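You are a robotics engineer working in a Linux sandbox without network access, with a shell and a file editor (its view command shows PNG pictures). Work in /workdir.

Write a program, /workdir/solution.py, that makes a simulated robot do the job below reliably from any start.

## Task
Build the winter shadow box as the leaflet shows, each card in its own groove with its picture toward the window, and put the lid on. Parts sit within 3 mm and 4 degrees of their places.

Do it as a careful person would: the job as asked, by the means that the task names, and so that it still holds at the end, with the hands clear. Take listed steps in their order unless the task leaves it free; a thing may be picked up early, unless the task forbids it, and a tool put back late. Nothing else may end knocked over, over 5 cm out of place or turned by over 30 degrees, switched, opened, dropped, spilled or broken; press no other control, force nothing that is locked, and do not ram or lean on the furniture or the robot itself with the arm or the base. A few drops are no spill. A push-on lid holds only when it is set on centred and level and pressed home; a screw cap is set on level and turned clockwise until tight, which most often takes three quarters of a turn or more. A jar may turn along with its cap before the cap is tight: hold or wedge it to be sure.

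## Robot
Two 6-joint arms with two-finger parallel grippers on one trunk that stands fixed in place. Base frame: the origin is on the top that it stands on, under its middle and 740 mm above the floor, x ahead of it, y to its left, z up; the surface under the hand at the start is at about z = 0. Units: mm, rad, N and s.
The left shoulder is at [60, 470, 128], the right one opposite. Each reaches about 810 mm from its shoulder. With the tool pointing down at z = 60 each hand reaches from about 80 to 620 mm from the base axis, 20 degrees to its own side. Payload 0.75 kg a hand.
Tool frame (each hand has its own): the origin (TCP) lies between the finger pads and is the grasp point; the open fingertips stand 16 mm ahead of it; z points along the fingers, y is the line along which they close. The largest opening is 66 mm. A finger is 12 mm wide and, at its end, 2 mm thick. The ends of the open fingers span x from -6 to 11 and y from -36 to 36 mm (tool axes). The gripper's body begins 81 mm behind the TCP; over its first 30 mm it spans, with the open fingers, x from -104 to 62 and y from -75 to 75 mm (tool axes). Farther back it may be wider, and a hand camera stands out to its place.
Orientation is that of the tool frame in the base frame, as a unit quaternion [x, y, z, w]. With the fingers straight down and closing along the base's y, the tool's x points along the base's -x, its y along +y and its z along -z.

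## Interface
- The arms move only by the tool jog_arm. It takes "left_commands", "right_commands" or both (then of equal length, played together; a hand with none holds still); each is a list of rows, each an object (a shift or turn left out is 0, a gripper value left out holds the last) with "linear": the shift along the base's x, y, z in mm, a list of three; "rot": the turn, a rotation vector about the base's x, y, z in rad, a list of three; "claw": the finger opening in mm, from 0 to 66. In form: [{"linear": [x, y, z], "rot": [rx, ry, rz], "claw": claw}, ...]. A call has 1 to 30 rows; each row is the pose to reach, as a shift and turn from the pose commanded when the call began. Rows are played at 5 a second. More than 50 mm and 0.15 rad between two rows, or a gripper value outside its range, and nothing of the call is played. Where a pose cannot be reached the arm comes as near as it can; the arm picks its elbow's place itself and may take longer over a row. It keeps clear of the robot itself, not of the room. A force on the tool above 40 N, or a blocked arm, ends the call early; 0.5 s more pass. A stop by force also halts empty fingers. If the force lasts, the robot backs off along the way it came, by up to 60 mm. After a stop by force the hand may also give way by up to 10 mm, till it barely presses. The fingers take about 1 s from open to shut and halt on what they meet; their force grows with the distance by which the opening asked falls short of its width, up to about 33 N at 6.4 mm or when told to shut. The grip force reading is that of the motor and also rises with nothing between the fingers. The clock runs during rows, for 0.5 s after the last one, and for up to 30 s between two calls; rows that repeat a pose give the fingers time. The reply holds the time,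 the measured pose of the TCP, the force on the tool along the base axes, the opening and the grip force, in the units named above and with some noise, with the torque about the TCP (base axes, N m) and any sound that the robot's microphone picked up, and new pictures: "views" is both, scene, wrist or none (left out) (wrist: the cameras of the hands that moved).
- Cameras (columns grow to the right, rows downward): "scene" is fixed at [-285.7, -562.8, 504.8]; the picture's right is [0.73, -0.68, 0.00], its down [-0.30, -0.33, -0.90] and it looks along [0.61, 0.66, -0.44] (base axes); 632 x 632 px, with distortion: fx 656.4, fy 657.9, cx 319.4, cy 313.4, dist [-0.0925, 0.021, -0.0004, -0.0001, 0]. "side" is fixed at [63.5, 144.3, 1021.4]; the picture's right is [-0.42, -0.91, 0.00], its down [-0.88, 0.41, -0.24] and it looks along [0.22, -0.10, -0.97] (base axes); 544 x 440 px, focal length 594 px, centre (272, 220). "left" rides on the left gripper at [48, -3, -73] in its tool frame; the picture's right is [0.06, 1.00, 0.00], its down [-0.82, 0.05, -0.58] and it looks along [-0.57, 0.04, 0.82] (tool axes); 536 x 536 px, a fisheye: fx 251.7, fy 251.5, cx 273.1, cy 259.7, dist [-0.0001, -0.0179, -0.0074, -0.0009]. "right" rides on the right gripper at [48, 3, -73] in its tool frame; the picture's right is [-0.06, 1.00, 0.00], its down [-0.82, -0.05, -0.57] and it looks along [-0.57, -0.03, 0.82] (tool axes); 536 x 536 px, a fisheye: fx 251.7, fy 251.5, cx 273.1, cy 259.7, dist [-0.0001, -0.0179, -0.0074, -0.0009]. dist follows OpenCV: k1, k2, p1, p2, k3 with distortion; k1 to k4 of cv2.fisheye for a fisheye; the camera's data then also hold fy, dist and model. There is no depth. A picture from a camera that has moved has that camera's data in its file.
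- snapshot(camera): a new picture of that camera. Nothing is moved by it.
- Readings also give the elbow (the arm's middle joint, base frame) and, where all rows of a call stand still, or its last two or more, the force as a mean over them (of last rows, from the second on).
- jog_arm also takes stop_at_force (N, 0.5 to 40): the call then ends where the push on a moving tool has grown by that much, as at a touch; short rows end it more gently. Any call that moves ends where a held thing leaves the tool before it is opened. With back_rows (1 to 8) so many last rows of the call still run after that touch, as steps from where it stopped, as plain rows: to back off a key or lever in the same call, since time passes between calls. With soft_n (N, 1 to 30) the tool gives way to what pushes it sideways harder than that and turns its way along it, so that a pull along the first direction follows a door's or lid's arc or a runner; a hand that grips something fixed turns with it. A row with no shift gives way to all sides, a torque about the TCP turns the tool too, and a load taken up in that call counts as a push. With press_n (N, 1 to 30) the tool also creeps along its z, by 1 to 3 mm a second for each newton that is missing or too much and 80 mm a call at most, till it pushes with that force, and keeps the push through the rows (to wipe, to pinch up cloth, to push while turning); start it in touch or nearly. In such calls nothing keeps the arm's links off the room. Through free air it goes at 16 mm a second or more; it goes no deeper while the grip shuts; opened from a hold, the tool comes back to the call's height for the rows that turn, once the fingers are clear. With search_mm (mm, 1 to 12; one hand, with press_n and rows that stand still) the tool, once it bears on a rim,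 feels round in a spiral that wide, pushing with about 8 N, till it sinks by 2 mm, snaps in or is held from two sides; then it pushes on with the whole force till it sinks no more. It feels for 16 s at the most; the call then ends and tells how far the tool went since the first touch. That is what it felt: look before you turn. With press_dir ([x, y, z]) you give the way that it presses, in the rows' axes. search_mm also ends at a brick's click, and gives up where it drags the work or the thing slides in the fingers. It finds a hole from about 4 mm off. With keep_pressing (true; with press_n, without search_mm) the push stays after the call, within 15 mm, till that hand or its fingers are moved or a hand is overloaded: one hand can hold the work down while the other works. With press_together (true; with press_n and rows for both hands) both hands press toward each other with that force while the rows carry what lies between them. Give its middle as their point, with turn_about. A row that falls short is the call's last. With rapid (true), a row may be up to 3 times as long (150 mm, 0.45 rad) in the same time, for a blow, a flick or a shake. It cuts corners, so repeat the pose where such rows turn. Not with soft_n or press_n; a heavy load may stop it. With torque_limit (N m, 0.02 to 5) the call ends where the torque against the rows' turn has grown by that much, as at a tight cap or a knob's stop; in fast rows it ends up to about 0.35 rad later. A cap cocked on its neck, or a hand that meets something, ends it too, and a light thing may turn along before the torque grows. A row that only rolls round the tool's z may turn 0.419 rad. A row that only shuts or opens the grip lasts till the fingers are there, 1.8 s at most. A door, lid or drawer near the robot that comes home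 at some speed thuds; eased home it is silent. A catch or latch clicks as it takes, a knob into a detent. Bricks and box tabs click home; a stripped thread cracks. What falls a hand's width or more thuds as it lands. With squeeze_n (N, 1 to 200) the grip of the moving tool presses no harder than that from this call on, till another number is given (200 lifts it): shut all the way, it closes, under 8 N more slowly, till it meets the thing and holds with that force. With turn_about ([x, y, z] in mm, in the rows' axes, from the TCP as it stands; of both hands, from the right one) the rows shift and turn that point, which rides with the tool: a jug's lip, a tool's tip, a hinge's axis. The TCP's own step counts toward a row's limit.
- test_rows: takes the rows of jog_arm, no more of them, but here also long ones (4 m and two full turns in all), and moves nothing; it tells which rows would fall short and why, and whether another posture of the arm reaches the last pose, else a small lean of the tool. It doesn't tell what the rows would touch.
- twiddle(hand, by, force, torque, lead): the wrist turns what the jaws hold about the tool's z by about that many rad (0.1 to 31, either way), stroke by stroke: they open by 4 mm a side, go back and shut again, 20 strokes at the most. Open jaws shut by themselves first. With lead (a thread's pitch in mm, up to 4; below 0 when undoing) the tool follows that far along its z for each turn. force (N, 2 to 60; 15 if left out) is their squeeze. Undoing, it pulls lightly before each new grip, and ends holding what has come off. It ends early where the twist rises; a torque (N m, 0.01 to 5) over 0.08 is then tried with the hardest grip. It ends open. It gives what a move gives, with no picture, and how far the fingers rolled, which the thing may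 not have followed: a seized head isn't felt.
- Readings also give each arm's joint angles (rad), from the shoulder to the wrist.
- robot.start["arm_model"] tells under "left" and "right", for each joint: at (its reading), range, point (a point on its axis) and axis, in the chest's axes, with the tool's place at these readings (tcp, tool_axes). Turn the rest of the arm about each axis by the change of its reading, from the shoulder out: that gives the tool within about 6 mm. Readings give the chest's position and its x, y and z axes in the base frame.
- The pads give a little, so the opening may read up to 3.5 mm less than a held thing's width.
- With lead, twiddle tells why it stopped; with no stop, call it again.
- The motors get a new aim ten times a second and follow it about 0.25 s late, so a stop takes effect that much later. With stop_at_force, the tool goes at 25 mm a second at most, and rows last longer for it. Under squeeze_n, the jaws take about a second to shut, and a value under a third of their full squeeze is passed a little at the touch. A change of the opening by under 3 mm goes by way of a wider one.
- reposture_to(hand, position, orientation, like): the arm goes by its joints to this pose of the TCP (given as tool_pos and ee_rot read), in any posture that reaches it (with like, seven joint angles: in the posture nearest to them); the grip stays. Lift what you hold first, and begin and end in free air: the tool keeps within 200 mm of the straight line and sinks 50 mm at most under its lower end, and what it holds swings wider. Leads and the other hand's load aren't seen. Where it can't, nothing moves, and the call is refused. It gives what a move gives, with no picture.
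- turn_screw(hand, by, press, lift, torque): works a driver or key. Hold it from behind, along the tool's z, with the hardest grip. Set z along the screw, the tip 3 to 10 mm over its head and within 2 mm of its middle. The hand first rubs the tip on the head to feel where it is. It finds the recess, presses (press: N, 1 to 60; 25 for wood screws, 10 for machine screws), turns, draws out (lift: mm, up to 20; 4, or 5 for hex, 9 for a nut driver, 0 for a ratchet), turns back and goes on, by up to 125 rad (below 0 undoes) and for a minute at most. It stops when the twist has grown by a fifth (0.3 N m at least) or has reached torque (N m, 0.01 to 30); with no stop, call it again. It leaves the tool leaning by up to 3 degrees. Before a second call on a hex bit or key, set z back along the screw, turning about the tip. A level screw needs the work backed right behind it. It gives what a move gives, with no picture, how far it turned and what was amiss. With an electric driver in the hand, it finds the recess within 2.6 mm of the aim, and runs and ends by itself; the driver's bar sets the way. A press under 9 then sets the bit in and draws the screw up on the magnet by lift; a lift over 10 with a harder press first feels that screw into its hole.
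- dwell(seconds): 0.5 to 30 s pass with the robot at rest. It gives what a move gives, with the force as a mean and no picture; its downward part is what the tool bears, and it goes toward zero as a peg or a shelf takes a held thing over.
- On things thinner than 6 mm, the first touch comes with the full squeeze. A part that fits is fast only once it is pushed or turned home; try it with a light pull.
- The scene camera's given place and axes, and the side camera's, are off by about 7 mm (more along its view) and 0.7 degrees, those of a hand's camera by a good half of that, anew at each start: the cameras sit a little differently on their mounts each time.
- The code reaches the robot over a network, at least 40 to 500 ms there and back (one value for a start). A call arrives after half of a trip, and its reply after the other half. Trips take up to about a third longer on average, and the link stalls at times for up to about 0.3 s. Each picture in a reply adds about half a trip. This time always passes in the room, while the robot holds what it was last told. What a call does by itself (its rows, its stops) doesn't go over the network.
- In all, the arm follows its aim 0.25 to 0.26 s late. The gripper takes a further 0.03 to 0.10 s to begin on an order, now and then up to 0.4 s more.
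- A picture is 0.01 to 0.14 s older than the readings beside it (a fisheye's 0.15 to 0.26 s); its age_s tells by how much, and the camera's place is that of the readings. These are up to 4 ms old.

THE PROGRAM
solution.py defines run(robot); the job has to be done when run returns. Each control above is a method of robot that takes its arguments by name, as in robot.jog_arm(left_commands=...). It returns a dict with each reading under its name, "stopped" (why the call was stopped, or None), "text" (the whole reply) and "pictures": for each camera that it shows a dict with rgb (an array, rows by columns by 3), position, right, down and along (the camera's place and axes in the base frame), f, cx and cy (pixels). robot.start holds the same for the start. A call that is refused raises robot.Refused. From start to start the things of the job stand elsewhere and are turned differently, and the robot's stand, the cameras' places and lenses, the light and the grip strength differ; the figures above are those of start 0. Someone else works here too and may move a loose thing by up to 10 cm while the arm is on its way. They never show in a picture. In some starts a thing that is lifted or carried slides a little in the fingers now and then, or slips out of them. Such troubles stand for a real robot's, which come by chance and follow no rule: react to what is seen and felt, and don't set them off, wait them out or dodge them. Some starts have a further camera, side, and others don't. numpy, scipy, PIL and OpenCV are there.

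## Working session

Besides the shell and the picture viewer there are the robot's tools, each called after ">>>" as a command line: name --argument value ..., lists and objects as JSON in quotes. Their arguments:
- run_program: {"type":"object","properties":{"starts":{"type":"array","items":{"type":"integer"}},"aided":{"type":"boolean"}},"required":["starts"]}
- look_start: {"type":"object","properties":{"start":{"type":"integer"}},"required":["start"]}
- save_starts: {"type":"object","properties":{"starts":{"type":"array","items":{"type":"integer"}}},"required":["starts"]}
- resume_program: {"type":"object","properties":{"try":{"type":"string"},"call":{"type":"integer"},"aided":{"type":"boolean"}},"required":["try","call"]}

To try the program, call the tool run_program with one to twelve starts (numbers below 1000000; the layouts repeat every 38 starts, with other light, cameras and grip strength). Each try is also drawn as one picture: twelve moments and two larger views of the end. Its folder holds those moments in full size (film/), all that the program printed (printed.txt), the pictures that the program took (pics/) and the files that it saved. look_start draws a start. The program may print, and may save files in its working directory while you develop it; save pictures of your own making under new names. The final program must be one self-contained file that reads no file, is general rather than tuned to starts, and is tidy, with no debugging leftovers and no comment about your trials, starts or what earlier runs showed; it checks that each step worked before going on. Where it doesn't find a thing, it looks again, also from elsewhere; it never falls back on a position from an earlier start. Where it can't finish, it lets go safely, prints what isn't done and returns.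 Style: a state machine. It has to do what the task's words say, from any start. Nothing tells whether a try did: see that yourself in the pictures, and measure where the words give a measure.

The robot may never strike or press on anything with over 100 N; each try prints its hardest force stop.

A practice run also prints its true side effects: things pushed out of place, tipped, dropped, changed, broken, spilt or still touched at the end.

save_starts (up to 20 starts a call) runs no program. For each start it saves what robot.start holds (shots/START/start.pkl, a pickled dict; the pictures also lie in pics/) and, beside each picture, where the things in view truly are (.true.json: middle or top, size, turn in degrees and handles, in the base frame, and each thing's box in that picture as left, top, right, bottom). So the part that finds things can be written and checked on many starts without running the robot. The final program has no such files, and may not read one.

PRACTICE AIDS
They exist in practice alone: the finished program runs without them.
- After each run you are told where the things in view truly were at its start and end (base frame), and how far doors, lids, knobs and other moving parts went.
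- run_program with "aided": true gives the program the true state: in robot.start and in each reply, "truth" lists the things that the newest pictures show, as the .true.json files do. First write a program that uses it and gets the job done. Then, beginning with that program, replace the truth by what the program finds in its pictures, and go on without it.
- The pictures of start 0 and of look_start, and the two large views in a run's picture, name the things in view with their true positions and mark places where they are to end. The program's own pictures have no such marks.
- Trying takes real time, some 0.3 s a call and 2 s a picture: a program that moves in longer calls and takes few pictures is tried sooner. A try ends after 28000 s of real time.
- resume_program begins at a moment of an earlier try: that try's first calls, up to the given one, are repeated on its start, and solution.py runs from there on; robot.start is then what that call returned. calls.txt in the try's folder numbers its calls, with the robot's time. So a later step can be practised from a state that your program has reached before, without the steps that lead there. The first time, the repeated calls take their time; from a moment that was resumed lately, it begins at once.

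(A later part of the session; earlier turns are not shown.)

```bash
cd /workdir && cat src/b_vision.py; diff src_old3/c_shapes.py src/c_shapes.py; diff src_old3/g_room.py src/g_room.py; sed -n '/# ---- lid/,/# ---- the end/p' src_old3/j_job.py
```

```text
# ------------------------------------------------------------------ pictures and edge fitting

class Picture:
    """A hand camera's picture with its lens, and a mask of the part that shows the room."""

    def __init__(self, data):
        self.rgb = np.asarray(data["rgb"])
        self.focal = np.array([data["f"], data.get("fy", data["f"])], float)
        self.centre = np.array([data["cx"], data["cy"]], float)
        self.dist = np.asarray(data["dist"], float)
        axes = np.array([data["right"], data["down"], data["along"]], float).T
        self.read_pose = pose(data["position"], nearest_rotation(axes))
        self.log = np.log(cv2.GaussianBlur(self.rgb.astype(np.float32), (0, 0), 0.7) + 25)
        rows, cols = np.indices(self.rgb.shape[:2])
        height, width = rows.shape
        self.lit = np.hypot(rows - height / 2, cols - width / 2) < 0.5 * min(rows.shape) - 12
        self.lit &= np.hypot(rows - self.centre[1], cols - self.centre[0]) < 0.5 * min(rows.shape) - 8
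        self.free = self.lit

    def leave_out(self, outlines):
        """Takes polygons, given in the camera's frame, out of the free part of the picture."""
        covered = np.zeros(self.lit.shape, np.uint8)
        for corners in outlines:
            ends = np.roll(corners, -1, axis=0)
            dense = np.linspace(corners, ends, 30, axis=1).reshape(-1, 3)
            cv2.fillPoly(covered, [np.round(self.project(dense)).astype(np.int32)], 1)
        self.free = self.lit & (cv2.dilate(covered, np.ones((9, 9), np.uint8)) == 0)

    def project(self, points):
        """Pixels of points given in the camera's frame."""
        radius = np.hypot(points[..., 0], points[..., 1]) + 1e-9
        angle = np.minimum(np.arctan2(radius, points[..., 2]), 1.35)
        k, a2 = self.dist, angle * angle
        scale = angle * (1 + a2 * (k[0] + a2 * (k[1] + a2 * (k[2] + a2 * k[3])))) / radius
        return points[..., :2] * scale[..., None] * self.focal + self.centre

    def inside(self, mask, uv):
        col = np.clip(np.round(uv[..., 0]).astype(int), 0, mask.shape[1] - 1)
        row = np.clip(np.round(uv[..., 1]).astype(int), 0, mask.shape[0] - 1)
        return mask[row, col]

    @staticmethod
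    def sample(image, uv):
        uv = uv.astype(np.float32)
        return cv2.remap(image, uv[..., 0], uv[..., 1], cv2.INTER_LINEAR, borderMode=cv2.BORDER_REPLICATE)

    def slopes(self, uv, normal, reach, step=0.5):
        """Change of log colour per pixel along each normal, within reach of uv."""
        offsets = np.arange(-reach - step, reach + 1.5 * step, step)
        line = uv[:, None] + offsets[None, :, None] * normal[:, None]
        along = normal[:, None, ::-1] * [0.8, -0.8]
        ahead, behind = line + 0.6 * normal[:, None], line - 0.6 * normal[:, None]
        change = sum(self.sample(self.log, ahead + s * along) - self.sample(self.log, behind + s * along)
                     for s in (-1, 1))
        return offsets, change / 2.4


Edge = namedtuple("Edge", "a b bright tag mode facing", defaults=(None, "", None, None))
Fit = namedtuple("Fit", "pose modes score support information")


class Shape:
    """Straight edges of a thing, the boxes that may hide them, and ways in which it may deform.

    An edge's `bright` points to its brighter side where that is known. Its `mode` maps
    points to their shifts per unit of each deformation. With `facing` it shows only from that side.
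    """

    def __init__(self, edges, boxes=(), mode_spread=(), spacing=3.0):
        self.edges, self.mode_spread = edges, np.array(mode_spread, float)
        self.boxes = np.array(boxes, float).reshape(-1, 2, 3)
        points, along, bright, tags, modes, index = [], [], [], [], [], []
        for i, edge in enumerate(edges):
            a, span = np.array(edge.a, float), np.subtract(edge.b, edge.a)
            count = max(1, int(round(np.linalg.norm(span) / spacing)))
            run = a + np.outer((np.arange(count) + 0.5) / count, span)
            points.append(run)
            along += [span / count] * count
            bright += [np.zeros(3) if edge.bright is None else edge.bright] * count
            tags += [edge.tag] * count
            index += [i] * count
            modes.append(edge.mode(run) if edge.mode else np.zeros((count, len(self.mode_spread), 3)))
        self.points, self.modes = np.concatenate(points), np.concatenate(modes)
        self.along, self.bright = np.array(along, float), np.array(bright, float)
        self.tags, self.index = np.array(tags), np.array(index)
        self.facing = np.array([np.zeros(3) if e.facing is None else e.facing for e in edges])[self.index]

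    def bent(self, modes):
        return self.points + np.einsum("nkj,k->nj", self.modes, modes)


def hidden(points, eye, boxes, skin=0.2):
    """Which points lie behind one of the axis-parallel boxes, seen from eye."""
    if not len(boxes):
        return np.zeros(len(points), bool)
    ray = eye - points
    ray = np.where(np.abs(ray) < 1e-9, 1e-9, ray)[:, None]
    near, far = (boxes[None, :, 0] + skin - points[:, None]) / ray, (boxes[None, :, 1] - skin - points[:, None]) / ray
    enter, leave = np.minimum(near, far).max(2), np.maximum(near, far).min(2)
    return ((enter < leave) & (leave > 0) & (enter < 1)).any(1)


Sight = namedtuple("Sight", "index uv normal sign weight")


def sight(pic, shape, T, modes, blockers=()):
    """Where the visible edge points of a shape at pose T (camera frame) fall in the picture."""
    points = shape.bent(modes)
    seen = apply(T, points)
    uv = pic.project(seen)
    ok = pic.inside(pic.free, uv)
    ok &= (unit(inv(T)[:3, 3] - points) * shape.facing).sum(1) > -0.06
    ok[ok] = ~hidden(shape.points[ok], inv(T)[:3, 3], shape.boxes)
    for frame, boxes in blockers:
        ok[ok] = ~hidden(apply(inv(frame), seen[ok]), inv(frame)[:3, 3], boxes)
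    index = np.nonzero(ok)[0]
    seen, uv = seen[index], uv[index]
    tangent = (pic.project(seen + 0.1 * shape.along[index] @ T[:3, :3].T) - uv) * 10
    normal = unit(tangent)[:, ::-1] * [1, -1]
    sign = ((pic.project(seen + 0.1 * shape.bright[index] @ T[:3, :3].T) - uv) * normal).sum(1) * 10
    sign = np.where(np.abs(sign) > 0.15, np.sign(sign), 0)
    return Sight(index, uv, normal, sign, np.minimum(np.linalg.norm(tangent, axis=1) / 3, 1.5))


def edge_strength(pic, view, reach):
    offsets, slope = pic.slopes(view.uv, view.normal, reach)
    strength = np.sqrt((slope ** 2).mean(2) + 2 * slope.var(2))
    wrong_way = view.sign[:, None] * slope.mean(2) < 0
    return offsets, np.where(wrong_way, 0, strength)


def edge_peaks(pic, view, reach):
    """Sub-pixel offsets and trust (0 to 1) of all edges that cross each point's normal."""
    offsets, strength = edge_strength(pic, view, reach)
    left, mid, right = strength[:, :-2], strength[:, 1:-1], strength[:, 2:]
    peak = (mid > left) & (mid >= right) & (mid > 0.012)
    fine = np.clip(0.25 * (left - right) / np.minimum(left - 2 * mid + right, -1e-9), -0.25, 0.25)
    return offsets[1:-1] + fine, np.where(peak, mid ** 2 / (mid ** 2 + 0.035 ** 2), 0)


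def image_jacobian(pic, shape, T, modes, view):
    """Pixels along the normals per shift and turn of the shape (own axes) and per deformation."""
    points = shape.bent(modes)[view.index]
    seen = apply(T, points)
    per_mm = np.stack([((pic.project(seen + 0.01 * T[:3, k]) - view.uv) * view.normal).sum(1) * 100
                       for k in range(3)], 1)
    return np.hstack([per_mm, np.cross(points, per_mm), np.einsum("nkj,nj->nk", shape.modes[view.index], per_mm)])


def assess(pic, shape, T, modes, blockers=()):
    """For each tag, how much of its edges is met in the picture and how much is in view."""
    view = sight(pic, shape, T, modes, blockers)
    if not len(view.index):
        return {}
    found, trust = edge_peaks(pic, view, 1.5)
    match = (trust * np.exp(-0.5 * (found / 0.7) ** 2)).max(1) * view.weight
    tags = shape.tags[view.index]
    return {tag: np.array([match[tags == tag].sum(), view.weight[tags == tag].sum()]) for tag in set(tags)}


def evidence(support):
    return sum(met - 0.45 * shown for met, shown in support.values())


def fit_shape(pic, shape, start, modes, prior, reaches=(3, 2, 1.5), blockers=()):
    """Moves a shape from its start pose (camera frame) onto the picture's edges.

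    prior is (pose, 6 x 6 information in that pose's own axes). The fit's information is
    what the edges alone tell about the pose.
    """
    T, count = start, len(shape.mode_spread)
    pull = np.zeros((6 + count, 6 + count))
    pull[:6, :6], pull[6:, 6:] = prior[1], np.diag(shape.mode_spread ** -2.0)
    for reach in reaches:
        view = sight(pic, shape, T, modes, blockers)
        if len(view.index) < 8:
            return Fit(T, modes, 0.0, {}, np.zeros((6, 6)))
        found, trust = edge_peaks(pic, view, reach)
        J = image_jacobian(pic, shape, T, modes, view)
        away, step = np.r_[to_six(inv(prior[0]) @ T), modes], np.zeros(6 + count)
        for width in reach * np.array([0.7, 0.55, 0.45, 0.35, 0.3, 0.3]):
            liking = trust * np.exp(-0.5 * ((found - (J @ step)[:, None]) / width) ** 2)
            best = liking.argmax(1)[:, None]
            target = np.take_along_axis(found, best, 1)[:, 0]
            weight = np.take_along_axis(liking, best, 1)[:, 0] * view.weight / (0.5 + width) ** 2
            total = J.T @ (J * weight[:, None]) + pull
            step = np.linalg.solve(total, J.T @ (weight * target) - pull @ away)
        T, modes = T @ from_six(step), modes + step[6:]
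    support = assess(pic, shape, T, modes, blockers)
    met, shown = sum(support.values(), np.zeros(2))
    return Fit(T, modes, met / (shown + 10), support, np.linalg.inv(np.linalg.inv(total)[:6, :6]) - prior[1])


def likely_poses(pic, shape, start, modes, covariance, blockers=(), keep=3):
    """Starts for a fit: poses and deformations near start under which many edges are met."""
    view = sight(pic, shape, start, modes, blockers)
    if len(view.index) < 8:
        return []
    J = image_jacobian(pic, shape, start, modes, view)
    root = np.zeros((J.shape[1],) * 2)
    root[:6, :6], root[6:, 6:] = np.linalg.cholesky(covariance), np.diag(shape.mode_spread)
    wander = np.linalg.norm(J @ root, axis=1)
    reach = int(np.clip(2.5 * np.percentile(wander, 80), 4, 24))
    found, trust = edge_peaks(pic, view, reach)
    trust = (trust * view.weight[:, None]).astype(np.float32)
    dice, rows = np.random.default_rng(0), np.arange(len(J))
    tries = dice.normal(size=(1500, len(root)))
    for blur in (2.5, 1.8, 1.3, 1.0, 0.8):
        bell = np.exp(-0.5 * (np.arange(-14, 15) * 0.5 / blur) ** 2)
        table = np.pad(np.max([np.roll(trust, k - 14, 1) * b for k, b in enumerate(bell) if b > 0.05], 0), ((0, 0), (1, 1)))
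        moves = (tries @ (J @ root).T).astype(np.float32)
        columns = np.clip(2 * (moves + reach) + 1.5, 0, table.shape[1] - 1).astype(int)
        worth = table[rows, columns].sum(1) / view.weight.sum() - 0.002 * (tries ** 2).sum(1)
        leaders = []
        for i in np.argsort(-worth)[:300]:
            if len(leaders) < 4 * keep and all(np.abs(moves[i] - moves[j]).mean() > 1.0 for j in leaders):
                leaders.append(i)
        narrow = np.linalg.inv((J @ root).T @ (J @ root) / (len(J) * (0.5 * blur) ** 2) + 4 * np.eye(len(root)))
        jitter = dice.normal(size=(len(leaders), 80, len(root))) @ np.linalg.cholesky(narrow).T
        jitter[:, 0] = 0
        best, tries = tries[leaders], (tries[leaders][:, None] + jitter).reshape(-1, len(root))
    return [(start @ from_six(step), modes + step[6:]) for step in best[:keep] @ root.T]


def best_fit(pic, shape, start, modes, information, blockers=()):
    """The best of several fits within what information leaves open round start."""
    starts = [(start, modes)] + likely_poses(pic, shape, start, modes, np.linalg.inv(information), blockers)
    return max((fit_shape(pic, shape, T, bend, (start, information), blockers=blockers) for T, bend in starts),
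               key=lambda fit: fit.score)


def spread(mm, degrees, about=(0, 0, 0)):
    """Information of a pose that is known to so many mm and degrees about a point of its own."""
    lever = np.eye(6)
    lever[:3, 3:] = np.cross(np.eye(3), about).T
    sigma = np.r_[np.broadcast_to(mm, 3), np.broadcast_to(degrees, 3) * DEG]
    return lever.T @ np.diag(sigma ** -2.0) @ lever


def sweep(pic, camera, level, centre, radius, yaws, keep=4, cell=2.5):
    """Poses on the table, within radius of centre, at which some level edges match best."""
    half = int((radius + 115) / cell)
    size, rim = 2 * half + 1, int(112 / cell)
    ticks = (np.arange(size) - half) * cell
    east, north = np.meshgrid(ticks + centre[0], ticks + centre[1])
    layers = {}
    for height in {e.a[2] for e in level}:
        uv = pic.project(apply(inv(camera), np.dstack([east, north, np.full_like(east, height)])))
        flat = cv2.GaussianBlur(pic.sample(pic.log, uv), (0, 0), 0.8)
        layers[height] = np.dstack([flat, pic.inside(pic.free, uv).astype(np.float32)])
    found = []
    for yaw in yaws:
        warp = cv2.getRotationMatrix2D((half, half), yaw / DEG, 1.0)
        maps = {}
        for height, layer in layers.items():
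            turned = cv2.warpAffine(layer, warp, (size, size))
            colour, free = np.ascontiguousarray(turned[..., :3]), turned[..., 3] > 0.99
            slope = [cv2.Sobel(colour, cv2.CV_32F, 1 - k, k, scale=0.125) for k in (0, 1)]
            grey = [cv2.transform(s, np.full((1, 3), 1 / 3, np.float32)) for s in slope]
            power = [3 * cv2.transform(s * s, np.full((1, 3), 1 / 3, np.float32)) - 2 * g * g
                     for s, g in zip(slope, grey)]
            for k in (0, 1):
                clear = np.maximum(power[k] - 3 * power[1 - k], 0) / (power[k] + 0.02 ** 2)
                for sign in (-1, 0, 1):
                    answer = cv2.dilate(clear * (sign * grey[k] >= 0), np.ones((3, 3), np.uint8))
                    maps[height, k, sign] = np.cumsum(np.where(free, answer, np.float32(0.25)), axis=k)
        total, length = 0, 0
        for e in level:
            low, high = np.round(np.sort([e.a[:2], e.b[:2]], axis=0) / cell).astype(int)
            k = int(high[0] - low[0] > high[1] - low[1])
            sums = maps[e.a[2], k, 0 if e.bright is None else int(np.sign(e.bright[k]))]
            total = total + (sums[rim + high[1]:size - rim + high[1], rim + high[0]:size - rim + high[0]]
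                             - sums[rim + low[1]:size - rim + low[1], rim + low[0]:size - rim + low[0]])
            length += (high - low).max()
        for _ in range(3):
            row, col = np.unravel_index(total.argmax(), total.shape)
            place = standing(*centre[:2], yaw) @ pose((ticks[rim + col], ticks[rim + row], 0))
            found.append((total[row, col] / length, place))
            total[max(row - 4, 0):row + 5, max(col - 4, 0):col + 5] = 0
    chosen = []
    for score, place in sorted(found, key=lambda item: -item[0]):
        if len(chosen) < keep and all(np.linalg.norm(gap(place, other) / [6, 6, 6, 1, 1, 7 * DEG]) > 1
                                      for _, other in chosen):
            chosen.append((score, place))
    return chosen

80,85c80,82
<     edges = ring(xl, yl, top, "plate") + [Edge(a, b, None, "knob") for a, b in zip(rim, rim[1:])]
<     return Shape(edges, [((-0.8 * radius, -0.8 * radius, top), (0.8 * radius, 0.8 * radius, high))], spacing=2.5)
< 
< 
< def plate_shape():
<     return Shape(ring(*LID, "plate"), spacing=2.0)
---
>     edges = ring(xl, yl, top, "plate") + ring(xl, yl, PLUG, "under") + [Edge(a, b, None, "knob") for a, b in zip(rim, rim[1:])]
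>     boxes = [((-xl, -yl, PLUG), LID), ((-0.8 * radius, -0.8 * radius, top), (0.8 * radius, 0.8 * radius, high))]
>     return Shape(edges, boxes, spacing=2.5)
75c75
<         """Joint readings from start to goal, lifted over whatever is in the way."""
---
>         """Joint readings from start to goal, lifted over whatever is in the way; None if that does not do."""
86,88c86
<             if clear[worst] < min(4, clear[0] - 3, clear[-1] - 3):
<                 raise Trouble(f"the {arm.side} arm has no free way")
<             return list(path[1:])
---
>             return list(path[1:]) if clear[worst] >= min(4, clear[0] - 3, clear[-1] - 3) else None
93c91,104
<         return self.route(arm, start, via, depth - 1) + self.route(arm, via, goal, depth - 1)
---
>         return self.route_via(arm, start, via, goal, depth - 1) if self.clearance(arm, via, obstacles) > 4 else None
> 
>     def route_via(self, arm, start, via, goal, depth):
>         there = self.route(arm, start, via, depth)
>         onward = there and self.route(arm, via, goal, depth)
>         return onward and there + onward
> 
>     def detour(self, arm, start, goal):
>         """A route by way of a roomy place some way from its start or its goal, or None."""
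>         steps = grid((-1, 0, 1), (-1, 0, 1), (0, 1)) * np.array([120, 240])[:, None, None]
>         vias = (arm.solve(pose(step) @ arm.tool(q), q) for q in (start, goal) for step in steps.reshape(-1, 3))
>         vias = [q for q in vias if q is not None and arm.chain.room(q) > 0.03 and self.clearance(arm, q) > 25]
>         vias.sort(key=lambda q: np.linalg.norm(q - start) + np.linalg.norm(q - goal))
>         return next(filter(None, (self.route_via(arm, start, via, goal, 2) for via in vias)), None)
99c110,113
<         arm.follow(self.route(arm, arm.q, q), claw)
---
>         path = self.route(arm, arm.q, q) or self.detour(arm, arm.q, q)
>         if path is None:
>             raise Trouble(f"the {arm.side} arm has no free way")
>         arm.follow(path, claw)
129,134c143,148
<     def face_views(self, arm, card):
<         """Free poses, each unlike the others, from which the arm's camera sees the face of a card in the air."""
<         middle, goals = apply(card, (0, 0, CARD_HEIGHT / 2)), []
<         for skew, distance, tilt, way, side in grid((20, 35, 45, 55, 62), (190, 250), (60, 48, 36), (1, -1), (1, -1)):
<             axes = hand_axes(yaw_of(card) + (90 * side + way * skew) * DEG, tilt * DEG)
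<             goal = pose(middle - apply(axes, arm.mount[:3, 3] + [-0.14 * distance, 0, distance])) @ axes
---
>     def face_views(self, arm, T, skews, tilts):
>         """Free poses, each unlike the others, from which the arm's camera looks at T from before or behind."""
>         goals = []
>         for skew, distance, tilt, way, side in grid(skews, (190, 250), tilts, (1, -1), (1, -1)):
>             axes = hand_axes(yaw_of(T) + (90 * side + way * skew) * DEG, tilt * DEG)
>             goal = pose(T[:3, 3] - apply(axes, arm.mount[:3, 3] + [-0.14 * distance, 0, distance])) @ axes
166c180
<             if best is None or fit is not None and fit.score > best.score + 0.05:
---
>             if best is None or fit is not None and fit.score > best.score + 0.05 and evidence(fit.support) > evidence(best.support):
190,191c204
<             thing.last, thing.pose = thing.pose, None
<             raise Trouble(f"the {thing.name} is not where it was")
---
>             raise thing.lost()
236,243c249,256
<     def card_seen(self, arm, pic, holder):
<         """The fit, in the base frame, of the card in the holder's fingers to the other arm's picture of its face."""
<         held = holder.load.pose
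<         pad = apply(inv(held), PAD)
<         fit = swivel_fit(pic, card_shape(), inv(arm.camera()) @ holder.tool(), held, pad,
<                          spread((4, 1.5, 4), (0.7, 3.5, 0.6), about=pad), (0, 7, -7, 14, -14, 21, -21, 28),
<                          self.blockers(arm, holder.load))
<         print('  card fit', round(fit.score, 2)); dev_fit('card', fit, card_shape()) #D
---
>     def load_seen(self, arm, pic, holder):
>         """The fit, in the base frame, of what the other hand holds; it may have swivelled between the pads."""
>         load, hand = holder.load, inv(arm.camera()) @ holder.tool()
>         information, blockers = spread(*load.play, about=apply(inv(load.pose), PAD)), self.blockers(arm, load)
>         starts = [hand @ about(PAD, angle * DEG * Y) @ load.pose for angle in (0, 7, -7, 14, -14, 21, -21, 28)]
>         fit = max((best_fit(pic, load.shape, start, np.zeros(0), information, blockers) for start in starts),
>                   key=lambda fit: fit.score)
>         print('  load fit', round(fit.score, 2)); dev_fit('load', fit, load.shape) #D
279,285d291
< 
< 
< def swivel_fit(pic, shape, hand, held, pivot, information, angles, blockers=()):
<     """The best fit of a held thing that may have swivelled between the pads, about a point of its own."""
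<     starts = [hand @ about(apply(held, pivot), angle * DEG * Y) @ held for angle in angles]
<     return max((best_fit(pic, shape, start, np.zeros(0), information, blockers) for start in starts),
<                key=lambda fit: fit.score)
    # ---- lid

    def lid_seats(self):
        return [raised(self.case.pose, RIM - PLUG) @ turn(half * np.pi * Z) for half in (0, 1)]

    def pick_lid(self):
        """Takes the lid by its knob: for the case, or for an empty rack from where the other arm can take it."""
        room, plan, arms = self.room, Planner(self.room), [self.left, self.right]
        base, move = self.case, plan.lid_move(self.lid.pose, self.lid_seats(), arms)
        for rack in room.racks:
            if move is None:
                tops = [raised(rack.pose, RACK[2]) @ turn(k * np.pi / 2 * Z) for k in range(4)]
                tops = [top for top in tops if plan.lid_move(top, self.lid_seats(), arms)]
                base, move = rack, plan.lid_move(self.lid.pose, tops, arms)
        if move is None:
            raise Trouble("no grip takes the lid to the case")
        arm, G, goal = move
        print('  lid', arm.side, round(np.arccos(-G[2, 2]) / DEG), base.name) #D
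        self.errand = Errand(arm, G, base, inv(base.pose) @ goal)
        room.park(room.other(arm))
        if self.lid.pose[2, 3] < RIM / 2:
            room.travel(arm, raised(goal, 45 if base is self.case else 110) @ G)
            room.measure(arm, base, arm.picture())
        room.travel(arm, raised(self.lid.pose, max(140 - self.lid.pose[2, 3], 45)) @ G, claw=44)
        room.measure(arm, self.lid, arm.picture())
        arm.go(raised(self.lid.pose, 30) @ G)
        room.measure(arm, self.lid, arm.picture())
        arm.go(self.lid.pose @ G, pace=6)
        arm.settle(self.lid.pose, inv(G), (1.2, 1.2, 1.5, 0.8, 0.8, 1.5))
        arm.grip(0)
        print('  width', arm.width) #D
        if not holds_knob(arm):
            arm.grip(44)
            raise Trouble("missed the lid's knob")
        arm.load = Load(inv(arm.tool()) @ self.lid.pose, LID_BOX)
        room.things.remove(self.lid)
        arm.go(raised(arm.tool(), 15), pace=5, learn=False)
        room.rise(arm)
        return self.set_lid

    def lid_goal(self, height):
        return raised(self.errand.base.pose @ self.errand.place, height)

    def watch_lid(self):
        """Measures how the lid hangs in the fingers, and what shows of the place that it goes to."""
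        room, arm = self.room, self.errand.arm
        if not holds_knob(arm):
            self.lid.last, self.lid.pose, arm.load = arm.tool() @ arm.load.pose, None, None
            room.things.append(self.lid)
            raise Trouble("lost the lid")
        pic, knob = arm.picture(), (0, 0, KNOB[1] - 8)
        fit = swivel_fit(pic, plate_shape(), inv(arm.mount), arm.load.pose, knob, spread(2, 2.5, about=knob), (0, 6, -6, 12, -12))
        print('  lid in hand', round(fit.score, 2), to_six(inv(arm.load.pose) @ arm.mount @ fit.pose) * [1, 1, 1, 57, 57, 57]); dev_fit('plate', fit, plate_shape()) #D
        if fit.score < FAIR_FIT:
            raise Trouble("cannot make out the lid in the hand")
        arm.load.pose = arm.mount @ fit.pose
        room.track(arm, self.errand.base, pic)

    def set_lid(self):
        """Holds the lid centred and level over its place, lowers it till it bears, and lets go."""
        room, arm = self.room, self.errand.arm
        room.park(room.other(arm))
        room.travel(arm, self.lid_goal(45) @ inv(arm.load.pose))
        self.watch_lid()
        arm.go(self.lid_goal(18) @ inv(arm.load.pose), pace=8)
        for _ in range(3):
            self.watch_lid()
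            print('  aim', arm.miss(self.lid_goal(11), arm.load.pose)) #D
            if (np.abs(arm.miss(self.lid_goal(11), arm.load.pose)) < 1.6 * LID_AIM).all():
                break
            arm.settle(self.lid_goal(11), arm.load.pose, LID_AIM)
        for height in (3, -1):
            arm.go(self.lid_goal(height) @ inv(arm.load.pose), pace=3, learn=False)
            print('  down', height, arm.miss(self.lid_goal(0), arm.load.pose), arm.force) #D
            if arm.miss(self.lid_goal(height), arm.load.pose)[2] < -2:
                break
        arm.grip(44)
        arm.load = None
        room.things.append(self.lid)
        room.put(self.lid, self.lid_goal(0))
        arm.go(raised(arm.tool(), 35), pace=8)
        return self.press_lid if self.errand.base is self.case else self.choose

    def press_lid(self):
        """Presses on the knob with the shut fingertips."""
        room, arm, G = self.room, self.errand.arm, self.errand.grip
        room.measure(arm, self.lid, arm.picture())
        above, touch = arm.tool(), raised(self.lid.pose, 16) @ G
        print('  lid on case', to_six(inv(self.lid_goal(0)) @ self.lid.pose) * [1, 1, 1, 57, 57, 57]) #D
        arm.grip(0)
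        arm.go(raised(touch, 3), raised(touch, -9), pace=4, learn=False)
        print('  pressed', gap(touch, arm.tool())[:3], arm.force) #D
        arm.go(raised(touch, 8), above, pace=6, learn=False)
        arm.grip(44)
        return self.check_lid

    def check_lid(self):
        """The lid is on when none of its corners stands proud of its seat."""
        room, arm = self.room, self.errand.arm
        room.put(self.lid, self.lid.pose)
        room.measure(arm, self.lid, arm.picture())
        corners = apply(inv(self.lid_goal(0)) @ self.lid.pose, grid((-1, 1), (-1, 1), [0]) * LID)
        print('  lid on case', to_six(inv(self.lid_goal(0)) @ self.lid.pose) * [1, 1, 1, 57, 57, 57], corners[:, 2]) #D
        if corners[:, 2].max() > 3.5:
            raise Trouble("the lid is not home")
        self.closed = True
        return self.choose

    # ---- the end
```

```bash
cd /workdir && ls runs | tr '\n' ' '; echo; grep -n "==\|setback" runs/019_start14/trace.txt | tail -12; echo; tail -32 runs/020_start14/trace.txt; tail -25 runs/020_start14/calls.txt; cat src/z_dev.py; cat exp/lid1.py; ls exp tools
```

```text
003_start2 004_start2 005_start2 006_start0 006_start12 006_start2 007_start1 007_start24 007_start3 008_start1 008_start24 008_start3 009_start1 009_start3 010_start1 010_start5 011_start5 012_start5 013_start1 014_start2 015_start2 016_start0 016_start2 017_start5 018_start15 018_start2 018_start3 018_start8 019_start1 019_start12 019_start14 019_start15 019_start3 019_start4 019_start5 019_start7 020_start14 020_start15 020_start16 020_start23 020_start6 020_start9 
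93:== choose 1
94:== carry_card 1
95:setback: the right arm has no free way
96:== recover 1
97:== choose 1
98:== carry_card 1
99:setback: the right arm has no free way
100:== recover 1
101:== choose 1
102:== carry_card 1
103:setback: the right arm has no free way
104:== finish 1

  corner [-3  0] -1.5
  pic33 l case 0.70 miss [ 0.2   0.09 -0.35  0.01 -0.05 -0.05] sur 1 at [384.6 145.5  -1. ] 129.1 
  corner [-3  0] -1.5
== touch_wall 1
  pic34 l case 0.68 miss [-0.13  0.23 -0.02 -0.02  0.02 -0.05] sur 0 at [384.6 145.3  -1. ] 129.1 
  corner [-3  0] -1.5
  beyond 0.5 [ 65.84  -0.32 108.74]
== aim_card 1
  aim [-0.19  0.32 -1.11 -0.05 -0.27 -0.  ]
== enter_card 1
  lowered 92 [ 0.15 -0.18  0.72  0.1  -0.28 -0.17] [-10.1  10.6  -1.2]
  corner [-3 -1] -1.5
== lower_card 1
  lowered 70 [ 0.15 -0.35  0.42  0.12 -0.11  0.16] [ 1.3 -0.4  4. ]
  lowered 45 [-0.39  0.1   0.57  0.11  0.1  -0.06] [ 0.6 -0.7  4.3]
  lowered 6.3855103194388505 [-0.07  0.02 -0.49 -0.03 -0.09  0.18] [ 0.2 -0.9  6.2]
== check_card 1
  pic36 l case 0.64 miss [ 0.37  0.08  0.27  0.01  0.06 -0.04] sur 0 at [384.3 145.4  -1. ] 129.0 
  seated [-1  1]
== choose 2
== pick_card 2
   mountain [('left', 1, 0, 32, 14)]
  pic37 l rack 0.73 miss [-0.53  0.1   0.52  0.04 -0.   -0.12] sur 1 at [242.7 357.1  -0.1] -68.1 [-2.3 -5.3 -5.5  0. ]
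  pic38 l rack 0.74 miss [-0.34 -0.31  0.39  0.21 -0.03  0.11] sur 1 at [242.8 357.2   0. ] -68.1 [-2.1 -5.3 -5.8  0. ]
  width 1.6 [ 1.78  0.16  0.45  0.14 -0.2  -0.11]
setback: stopped in row 9 (left hand): the held thing left the tool; the commanded pose is now the measured one
== recover 2
== choose 2
== carry_card 2
setback: lost the mountain card
== finish 2
Not done: the mountain card, the forest card, the village card, the snowman card, the tree card, the arch card, the lid
112 298.2 s jog_arm
113 299.2 s jog_arm
114 301.0 s jog_arm
115 302.4 s jog_arm
116 303.4 s jog_arm
117 305.9 s jog_arm
118 307.0 s jog_arm
119 309.2 s jog_arm
120 311.4 s jog_arm
121 314.3 s jog_arm
122 315.7 s jog_arm
123 318.0 s jog_arm
124 319.2 s jog_arm
125 320.2 s jog_arm
126 327.2 s jog_arm
127 328.2 s jog_arm
128 330.1 s jog_arm
129 331.1 s jog_arm
130 333.3 s jog_arm
131 334.9 s jog_arm
132 336.7 s jog_arm
133 339.2 s jog_arm
134 341.7 s jog_arm
135 342.8 s reposture_to
136 348.8 s jog_arm


# ---- development only
import pickle, time, traceback
np.set_printoptions(suppress=True, precision=2, linewidth=200)
LOG = []
shout = print
TRACE = open('trace.txt', 'w')
def print(*a): shout(*a, file=TRACE, flush=True)
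def dev_shape(sh): return dict(points=sh.points, along=sh.along, bright=sh.bright, tags=sh.tags, index=sh.index, modes=sh.modes, boxes=sh.boxes, mode_spread=sh.mode_spread, facing=sh.facing)
ARMS = {}; ROOM = []
_room = Room.__init__
def room_init(self, robot):
    _room(self, robot); ROOM.append(self)
    LOG.append(dict(kind='start', start={k: v for k, v in robot.start.items() if k != 'pictures'}, pictures={s: robot.start['pictures'][s] for s in ('left', 'right')}))
Room.__init__ = room_init
def tagged(f):
    def g(*a): s = f(*a); s.args = a; return s
    return g
case_shape, rack_shape = tagged(case_shape), tagged(rack_shape)
def dev_state():
    r = ROOM[0]; b = r.belief; al = [r.case, *r.racks, r.lid]
    return dict(cov=b.covariance.copy(), errors={k: v.copy() for k, v in b.errors.items()}, slots={(al.index(k) if k in al else k): v for k, v in b.slots.items()},
                things=[(t.pose, t.last, t.modes, t.size, getattr(t.shape, 'args', None), t in r.things) for t in al],
                arms={s: (a.q.copy(), a.width, a.mount, None if a.load is None else (a.load.pose, 'card' if a.load.boxes[0, 1, 1] < 2 else 'lid', a.load.corner)) for s, a in r.arms.items()})
_init = Arm.__init__
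def init(self, robot, side, belief): _init(self, robot, side, belief); ARMS[side] = self
Arm.__init__ = init
_snap = Arm.snapshot
def snap(self):
    reply = self.robot.jog_arm(**{self.side + "_commands": [{"linear": [0, 0, 0]}]}, views="wrist"); self.read(reply)
    d = reply["pictures"][self.side]; pic = Picture(d); pic.n = len([l for l in LOG if l['kind'] == 'pic'])
    LOG.append(dict(kind='pic', n=pic.n, side=self.side, t=reply['t'], q=self.q.copy(), width=self.width, mount=self.mount, tool=self.tool(),
                    data={k: v for k, v in d.items() if k != 'rgb'}, png=cv2.imencode('.png', pic.rgb)[1], truth=reply.get('truth'), state=dev_state(),
                    load=None if self.load is None else self.load.pose, tools={k: (a.tool(), a.width) for k, a in ARMS.items()}))
    return pic
Arm.snapshot = snap
_best = best_fit
def best_fit(pic, shape, start, modes, information, blockers=()):
    f = _best(pic, shape, start, modes, information, blockers); pic.last = (shape, start, modes, information, blockers); return f
_learn = Belief.learn
def learn(self, arm, thing, fit):
    T = self.expect(arm, thing)[0]; before = thing.pose; sur = self.surprise(arm, thing, fit)
    _learn(self, arm, thing, fit)
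    n = len([l for l in LOG if l['kind'] == 'pic']) - 1
    top = pose((0, 0, thing.size[2]))
    print(f'  pic{n} {arm.side[0]} {thing.name} {fit.score:.2f} miss', to_six(inv(T @ top) @ fit.pose @ top) * [1, 1, 1, 57, 57, 57], f'sur {sur:.0f} at', thing.pose[:3, 3].round(1), round(yaw_of(thing.pose) / DEG, 1), fit.modes.round(1) if len(fit.modes) else '')
    LOG.append(dict(kind='fit', n=n, name=thing.name, fit=tuple(fit), expected=T, shape=dev_shape(thing.shape), pose=thing.pose))
Belief.learn = learn
def dev_fit(name, fit, shape):
    LOG.append(dict(kind='fit', n=len([l for l in LOG if l['kind'] == 'pic']) - 1, name=name, fit=tuple(fit), expected=None, shape=dev_shape(shape), pose=None))
_play = Arm.play
def play(self, aims, claw=None, **o):
    q0 = self.q.copy()
    try: _play(self, aims, claw, **o)
    finally: LOG.append(dict(kind='move', side=self.side, q0=q0, q=self.q.copy(), aim=np.array(aims[-1]), rows=len(aims), width=self.width, tool=self.tool(), command=self.command, read=self.read_pose))
Arm.play = play
def run(robot):
    t0 = time.process_time()
    try: (experiment if 'experiment' in globals() else job_run)(robot)
    except Exception: print(traceback.format_exc()); shout(traceback.format_exc()[-160:])
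    pickle.dump(LOG, open('log.pkl', 'wb'))
    T = open('trace.txt').read()
    shout(T.splitlines()[-1][:60], '| push', T.count('== push_card'), 'insp', T.count('== inspect_card'), 'back', T.count('== back_out'), 'HO', T.count('== hand_over'), 'setbacks', [l[9:70] for l in T.splitlines() if l.startswith('setback')])
def experiment(robot):
    job = Job(robot); room = job.room
    orig = robot.jog_arm
    def lid_truth(arm):
        arm.picture(); shout([(t['centre'], t['tilt'], t['foot_top_z']) for t in LOG[-1]['truth'] if 'lid' in t['name']])
    class R:
        def __getattr__(s, k): return getattr(robot, k)
        def jog_arm(s, **k):
            r = robot.jog_arm(**k)
            for l in r['text'].splitlines():
                if 'sound' in l or 'click' in l or 'thud' in l: shout(r['t'], l[:100])
            return r
    for a in room.arms.values(): a.robot = R()
    job.wake(); job.find(); job.faced = True; job.link_arms(); job.placed = 8; job.stock = {}
    job.pick_lid(); arm = job.lid_arm; job.set_lid(); lid_truth(arm)
    G = inv(room.lid.pose) @ raised(arm.tool(), -40)
    arm.grip(0)
    top = raised(room.lid.pose, 8 + 8) @ G
    arm.go(raised(top, 5), pace=6)
    for h in (-3, -8, -14, -20):
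        arm.go(raised(top, h), pace=3, learn=False); shout(h, gap(arm.tool(), top)[:3], arm.force)
    lid_truth(arm)
    arm.go(raised(top, 40), pace=6); arm.grip(66); lid_truth(arm)
    room.park(arm)
    card = room.case.pose @ pose((0, 0, 80))
    for a in (job.left, job.right):
        g = room.face_view(a, card)
        if g is not None:
            room.travel(a, g, claw=66); p = a.picture(); room.track(a, room.lid, p); room.track(a, room.case, p); room.park(a)
exp:
lid.py
lid1.py
pick.py
servo.py
servo2.py
survey.py

tools:
arm.py
base0.py
base1.py
build.py
c1.py
c2.py
c3.py
c4.py
cv.py
dev.py
dry.py
ed.py
f1.py
f2.py
f3.py
f4.py
f5.py
fc.py
fct.py
feas.py
g1.py
g2.py
g3.py
g4.py
g5.py
geo.py
h1.py
hand1.py
hand1t.py
hand2t.py
kin.py
l1.py
l2.py
l3.py
l4.py
lv.py
m1.py
m2.py
m3.py
m4.py
m5.py
mont.py
mv.py
nc.py
p1.py
p2.py
p3.py
p4.py
p5.py
r1.py
r2.py
show.py
sl.py
st.py
summ.py
summ2.py
t1.py
t2.py
t3.py
t4.py
t5.py
t6.py
t7.py
t8.py
t9.py
```

```bash
cd /workdir && cat tools/dev.py tools/dry.py tools/lv.py tools/ed.py; cat src/d_chain.py
```

```text
import sys,pickle,glob,json,time
import numpy as np
from PIL import Image
np.set_printoptions(suppress=True,precision=2,linewidth=220)
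for f in sorted(glob.glob('/workdir/src/[a-y]_*.py')): exec(compile(open(f).read(),f,'exec'))
from mont import mont
def overlay(pic,items,sc=2,img=None,mask=None):
    if img is None: img=cv2.resize(pic.rgb,None,fx=sc,fy=sc,interpolation=cv2.INTER_CUBIC)
    for shape,T,modes,*c in items:
        v=sight(pic,shape,T,np.zeros(len(shape.mode_spread)) if modes is None else modes)
        for u in (v.uv+.5)*sc-.5: cv2.circle(img,tuple(np.round(u*16).astype(int)),10 if sc>1 else 4,c[0] if c else (0,255,0),-1,cv2.LINE_AA,4)
    return img
def save(ims,cols,name='a'): Image.fromarray(mont(ims,cols)).save(f'/workdir/v/{name}.png')
def label(i,t): cv2.putText(i,str(t),(5,22),0,0.6,(255,0,0),2); return i
def shot(s): return pickle.load(open(f'/workdir/shots/{s}/start.pkl','rb'))
def layout(s):
    th={}
    for f in glob.glob(f'/workdir/shots/{s}/pics/*.true.json'):
        for t in json.load(open(f))['things']: th[t['name']]=t
    return th
def tpose(t): return standing(*t['centre'][:2],t['yaw']*DEG)
def sup(f): return ' '.join(f'{k}:{a:.0f}/{b:.0f}' for k,(a,b) in sorted(f.support.items()))
class Log:
    def __init__(s,d):
        s.L=pickle.load(open(glob.glob(f'/workdir/runs/{d}/log.pkl')[0],'rb')); s.pics={l['n']:l for l in s.L if l['kind']=='pic'}
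    def pic(s,n,mask=True):
        l=s.pics[n]; p=Picture(dict(l['data'],rgb=cv2.imdecode(l['png'],1)))
        if mask: p.leave_out([apply(inv(l['mount']),c) for c in gripper_outlines(l['width'])])
        return p
    def fits(s,n): return [l for l in s.L if l['kind']=='fit' and l['n']==n]
def mkshape(d):
    sh=Shape.__new__(Shape); sh.facing=0*d['points']; sh.__dict__.update(d); return sh
def dev_fit(*a): pass
class Stub:
    class Refused(Exception): pass
def rebuild(g,n):
    """Room as it was when picture n was taken"""
    s=[l for l in g.L if l['kind']=='start'][0]; rb=Stub(); rb.start=dict(s['start'],pictures=s['pictures'])
    r=Room(rb); st=g.pics[n]['state']; al=[r.case,*r.racks,r.lid]; b=r.belief
    b.covariance=st['cov'].copy(); b.errors={k:v.copy() for k,v in st['errors'].items()}; b.slots={(al[k] if isinstance(k,int) else k):v for k,v in st['slots'].items()}
    r.things=[]
    for t,(P,last,modes,size,args,present) in zip(al,st['things']):
        t.pose,t.last,t.modes,t.size=P,last,modes,size
        if args is not None: t.shape=(case_shape if t.name=='case' else rack_shape)(*args)
        if present: r.things.append(t)
    for side,(q,w,m,ld) in st['arms'].items():
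        a=r.arms[side]; a.q,a.width,a.mount=q.copy(),w,m
        if ld is not None: a.load=Load(ld[1] if isinstance(ld[1],str) else 'card' if ld[1][1][1]<2 else 'lid',ld[0]); a.load.corner=ld[2]
    return r,r.arms[g.pics[n]['side']]
"""kinematic dry run of the whole job: dry.py seed starts..."""
import sys,glob,pickle,json,time
src=''.join(l for f in sorted(glob.glob('/workdir/src/[a-y]_*.py')) for l in open(f) if not l.rstrip().endswith('#D'))
exec(compile(src,'sol','exec'))
np.set_printoptions(suppress=True,precision=2,linewidth=220)
def layout(s):
    th={}
    for f in glob.glob(f'/workdir/shots/{s}/pics/*.true.json'):
        for t in json.load(open(f))['things']: th[t['name']]=t
    return th
def tpose(t): return standing(*t['centre'][:2],t['yaw']*DEG)
class Rb: pass
NOTE=[]
def play(self,aims,claw=None,**o):
    if claw is not None: self.width=max(claw,1.3)
Arm.play=play
def follow(self,path,claw=None,learn=True,**o):
    self.q=np.array(path[-1])
    if claw is not None: self.width=claw
Arm.follow=follow
Arm.wake=lambda s: None
Arm.picture=lambda s: None
Room.calibrate_hand=lambda s,a: None
Room.track=lambda s,a,t,p,slid=1: Fit(None,t.modes,0.8,{},None)
Room.load_seen=lambda s,a,p,h: Fit(h.tool()@h.load.pose,None,0.8,{},None)
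def far_corner(*a): return np.array([-1,1])
def holds_knob(a): return True
_d=Room.detour
def detour(s,*a): r=_d(s,*a); NOTE.append('detour' if r else 'NOWAY'); return r
Room.detour=detour
_f=Room.face_views
def fv(s,arm,T,sk,ti):
    r=_f(s,arm,T,sk,ti); NOTE.append(('L' if sk[0]==40 else 'c')+str(len(r))) if sk[0]==40 or len(r)<2 else 0; return r
Room.face_views=fv
_w=Job.watch
def watch(s,px): return _w(s,px) and s.inspections>0
Job.watch=watch
_p=Job.carry_lid
def cl(s): NOTE.append('lid:%s%d>%s'%(s.errand.arm.side[0],np.arccos(min(1,-s.errand.arm.load.pose[2,2]))/DEG+.5,s.errand.base.name)); return _p(s)
Job.carry_lid=cl
_h=Job.hand_over
def ho(s): NOTE.append('HO'); return _h(s)
Job.hand_over=ho
say=print
def print(*a): NOTE.append(str(a[0])) if 'built' not in a[0] else 0
import os,traceback
if os.environ.get("TB"):
    _i=Trouble.__init__
    def ti(s,*a): _i(s,*a); say([(f.name,f.lineno) for f in traceback.extract_stack()[2:-1]],job.placed,[(h.arm.side,h.grip) for h in job.holds])
    Trouble.__init__=ti
seed=int(sys.argv[1])
for s in map(int,sys.argv[2:]) if sys.argv[2:] else range(38):
    rb=Rb(); rb.start=pickle.load(open(f'/workdir/shots/{s}/start.pkl','rb')); job=Job(rb); room=job.room; th=layout(s); t0=time.time(); NOTE.clear()
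    rng=np.random.default_rng(seed*100+s)
    for side in room.arms: room.belief.errors[side,'joints']=rng.normal(size=6)*np.array([0.02,0.015,0.02,0.035,0.035,0.035])*(seed>0); room.arms[side].in_step=True
    room.put(room.case,tpose(th['shadow box case'])); room.put(room.lid,tpose(th['shadow box lid'])); job.stock={}
    for r,names in zip(room.racks,(('mountain','arch','village','foil'),('snowman','sky','tree','forest'))):
        room.put(r,between(tpose(th[names[0]+' card']),tpose(th[names[3]+' card']),.5))
        for n in names: job.stock[n]=(r,int(np.argmin(abs(np.array(SLOTS)-apply(inv(r.pose),th[n+' card']['centre'])[1]))))
    job.faced=True
    job.run()
    import itertools
    say(s,' '.join(k+('x%d'%n if (n:=len(list(g)))>1 else '') for k,g in itertools.groupby(NOTE))[:230],'%.0fs'%(time.time()-t0),flush=True)
"""lv.py cols scale crop run:n,n,n ...   (crop x0,y0,x1,y1 or -; n- = no overlay)"""
from dev import *
cols,sc=int(sys.argv[1]),float(sys.argv[2]); crop=[0,0,536,536] if sys.argv[3]=='-' else list(map(int,sys.argv[3].split(',')))
ims=[]
for a in sys.argv[4:]:
    d,ns=a.split(':'); g=Log(d)
    for n in ns.split(','):
        raw=n.endswith('-'); n=int(n.rstrip('-')); p=g.pic(n); F=[] if raw else g.fits(n)
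        im=overlay(p,[(mkshape(f['shape']),f['fit'][0],f['fit'][1],(0,255,0) if i%2==0 else (255,0,255)) for i,f in enumerate(F)],sc=sc)
        c=[int(v*sc) for v in crop]
        ims.append(label(np.ascontiguousarray(im[c[1]:c[3],c[0]:c[2]]),f'{d[4:]} {n} '+' '.join('%.2f'%f['fit'][2] for f in F)))
save(ims,cols)
def sub(p,a,b):
    p='/workdir/src/'+p+'.py'; s=open(p).read(); assert s.count(a)==1,(p,a,s.count(a)); open(p,'w').write(s.replace(a,b))
def cut(p,a,b,new):
    p='/workdir/src/'+p+'.py'; s=open(p).read(); i=s.index(a); j=len(s) if b is None else s.index(b,i); open(p,'w').write(s[:i]+new+s[j:])


# ------------------------------------------------------------------ kinematics

JOINTS = [0, 1, 3, 4, 5, 6]
SHOULDER = np.eye(6)[1]
WRIST = 200.0


class Chain:
    """The joints of one arm, from the model that the robot gives."""

    def __init__(self, model, chest):
        self.zero = np.array(model["at"])[JOINTS]
        self.points = apply(chest, np.array(model["point"])[JOINTS])
        self.axes = unit(np.array(model["axis"])[JOINTS] @ chest[:3, :3].T)
        self.limits = np.array(model["range"])[JOINTS]
        self.tool = chest @ pose(model["tcp"], nearest_rotation(np.array(model["tool_axes"]).T))
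        self.shoulder = self.points[1]
        self.wrist = apply(self.tool, (0, 0, -WRIST))
        self.span = np.linalg.norm(np.diff([self.shoulder, self.points[2], self.wrist], axis=0), axis=1).sum()

    def links(self, q):
        frames = [np.eye(4)]
        for point, axis, angle in zip(self.points, self.axes, q - self.zero):
            step = turn(axis * angle)
            step[:3, 3] = point - step[:3, :3] @ point
            frames.append(frames[-1] @ step)
        return np.array(frames)

    def forward(self, q):
        return self.links(q)[6] @ self.tool

    def jacobian(self, q):
        """The tool's pose, and its shift and turn along the base axes per turn of each joint."""
        frames = self.links(q)
        T = frames[6] @ self.tool
        axes = np.einsum("nij,nj->ni", frames[:6, :3, :3], self.axes)
        points = np.einsum("nij,nj->ni", frames[:6, :3, :3], self.points) + frames[:6, :3, 3]
        return T, np.vstack([np.cross(axes, T[:3, 3] - points).T, axes.T])

    def inverse(self, goal, seed=None):
        """Joints that reach goal, near seed or else in the usual posture; None if there are none."""
        wrist = apply(goal, (0, 0, -WRIST)) - self.shoulder
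        if np.linalg.norm(wrist) > self.span - 2:
            return None
        q = self.usual(goal, wrist) if seed is None else np.array(seed, float)
        for _ in range(25):
            T, J = self.jacobian(q)
            step = np.linalg.solve(J, gap(T, goal))
            q += step / max(1, np.abs(step).max() / 0.4)
            if np.abs(step).max() < 1e-5:
                if seed is None:
                    q[[3, 5]] = (q[[3, 5]] + np.pi) % (2 * np.pi) - np.pi
                return q
        return None

    def usual(self, goal, wrist):
        home = self.wrist - self.shoulder
        q = self.zero.copy()
        q[0] += np.arctan2(home[0] * wrist[1] - home[1] * wrist[0], home[:2] @ wrist[:2]) * self.axes[0, 2]
        T = self.forward(q)
        q[5] += np.arctan2(goal[:3, 0] @ T[:3, 1], goal[:3, 0] @ T[:3, 0]) * (self.axes[5] @ self.tool[:3, 2])
        return q

    def burden(self, q):
        """The moment of the arm's weight about each joint; about 1 at the shoulder at middle reach."""
        frames = self.links(q)
        axes = np.einsum("nij,nj->ni", frames[:6, :3, :3], self.axes)
        knots = [self.shoulder, apply(frames[3], self.points[2]), apply(frames[3], self.wrist), (frames[6] @ self.tool)[:3, 3]]
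        moments = axes @ np.cross(np.diff(knots, axis=0), -Z).T / 300
        moments[2:, 0] = moments[3:, 1] = 0
        return moments @ (1, 0.62, 0.35)

    def bend(self, q):
        """How far the elbow is from stretched (rad); near that, small moves come out wrong."""
        return 2 * np.arccos(min(np.linalg.norm(apply(self.links(q)[3], self.wrist) - self.shoulder) / self.span, 1))

    def room(self, q):
        """How far the joints are from their ends, a stretched elbow and a straight wrist (rad)."""
        return min((q - self.limits[:, 0]).min(), (self.limits[:, 1] - q).min(), self.bend(q) - 0.15, q[4] - 0.2)
```

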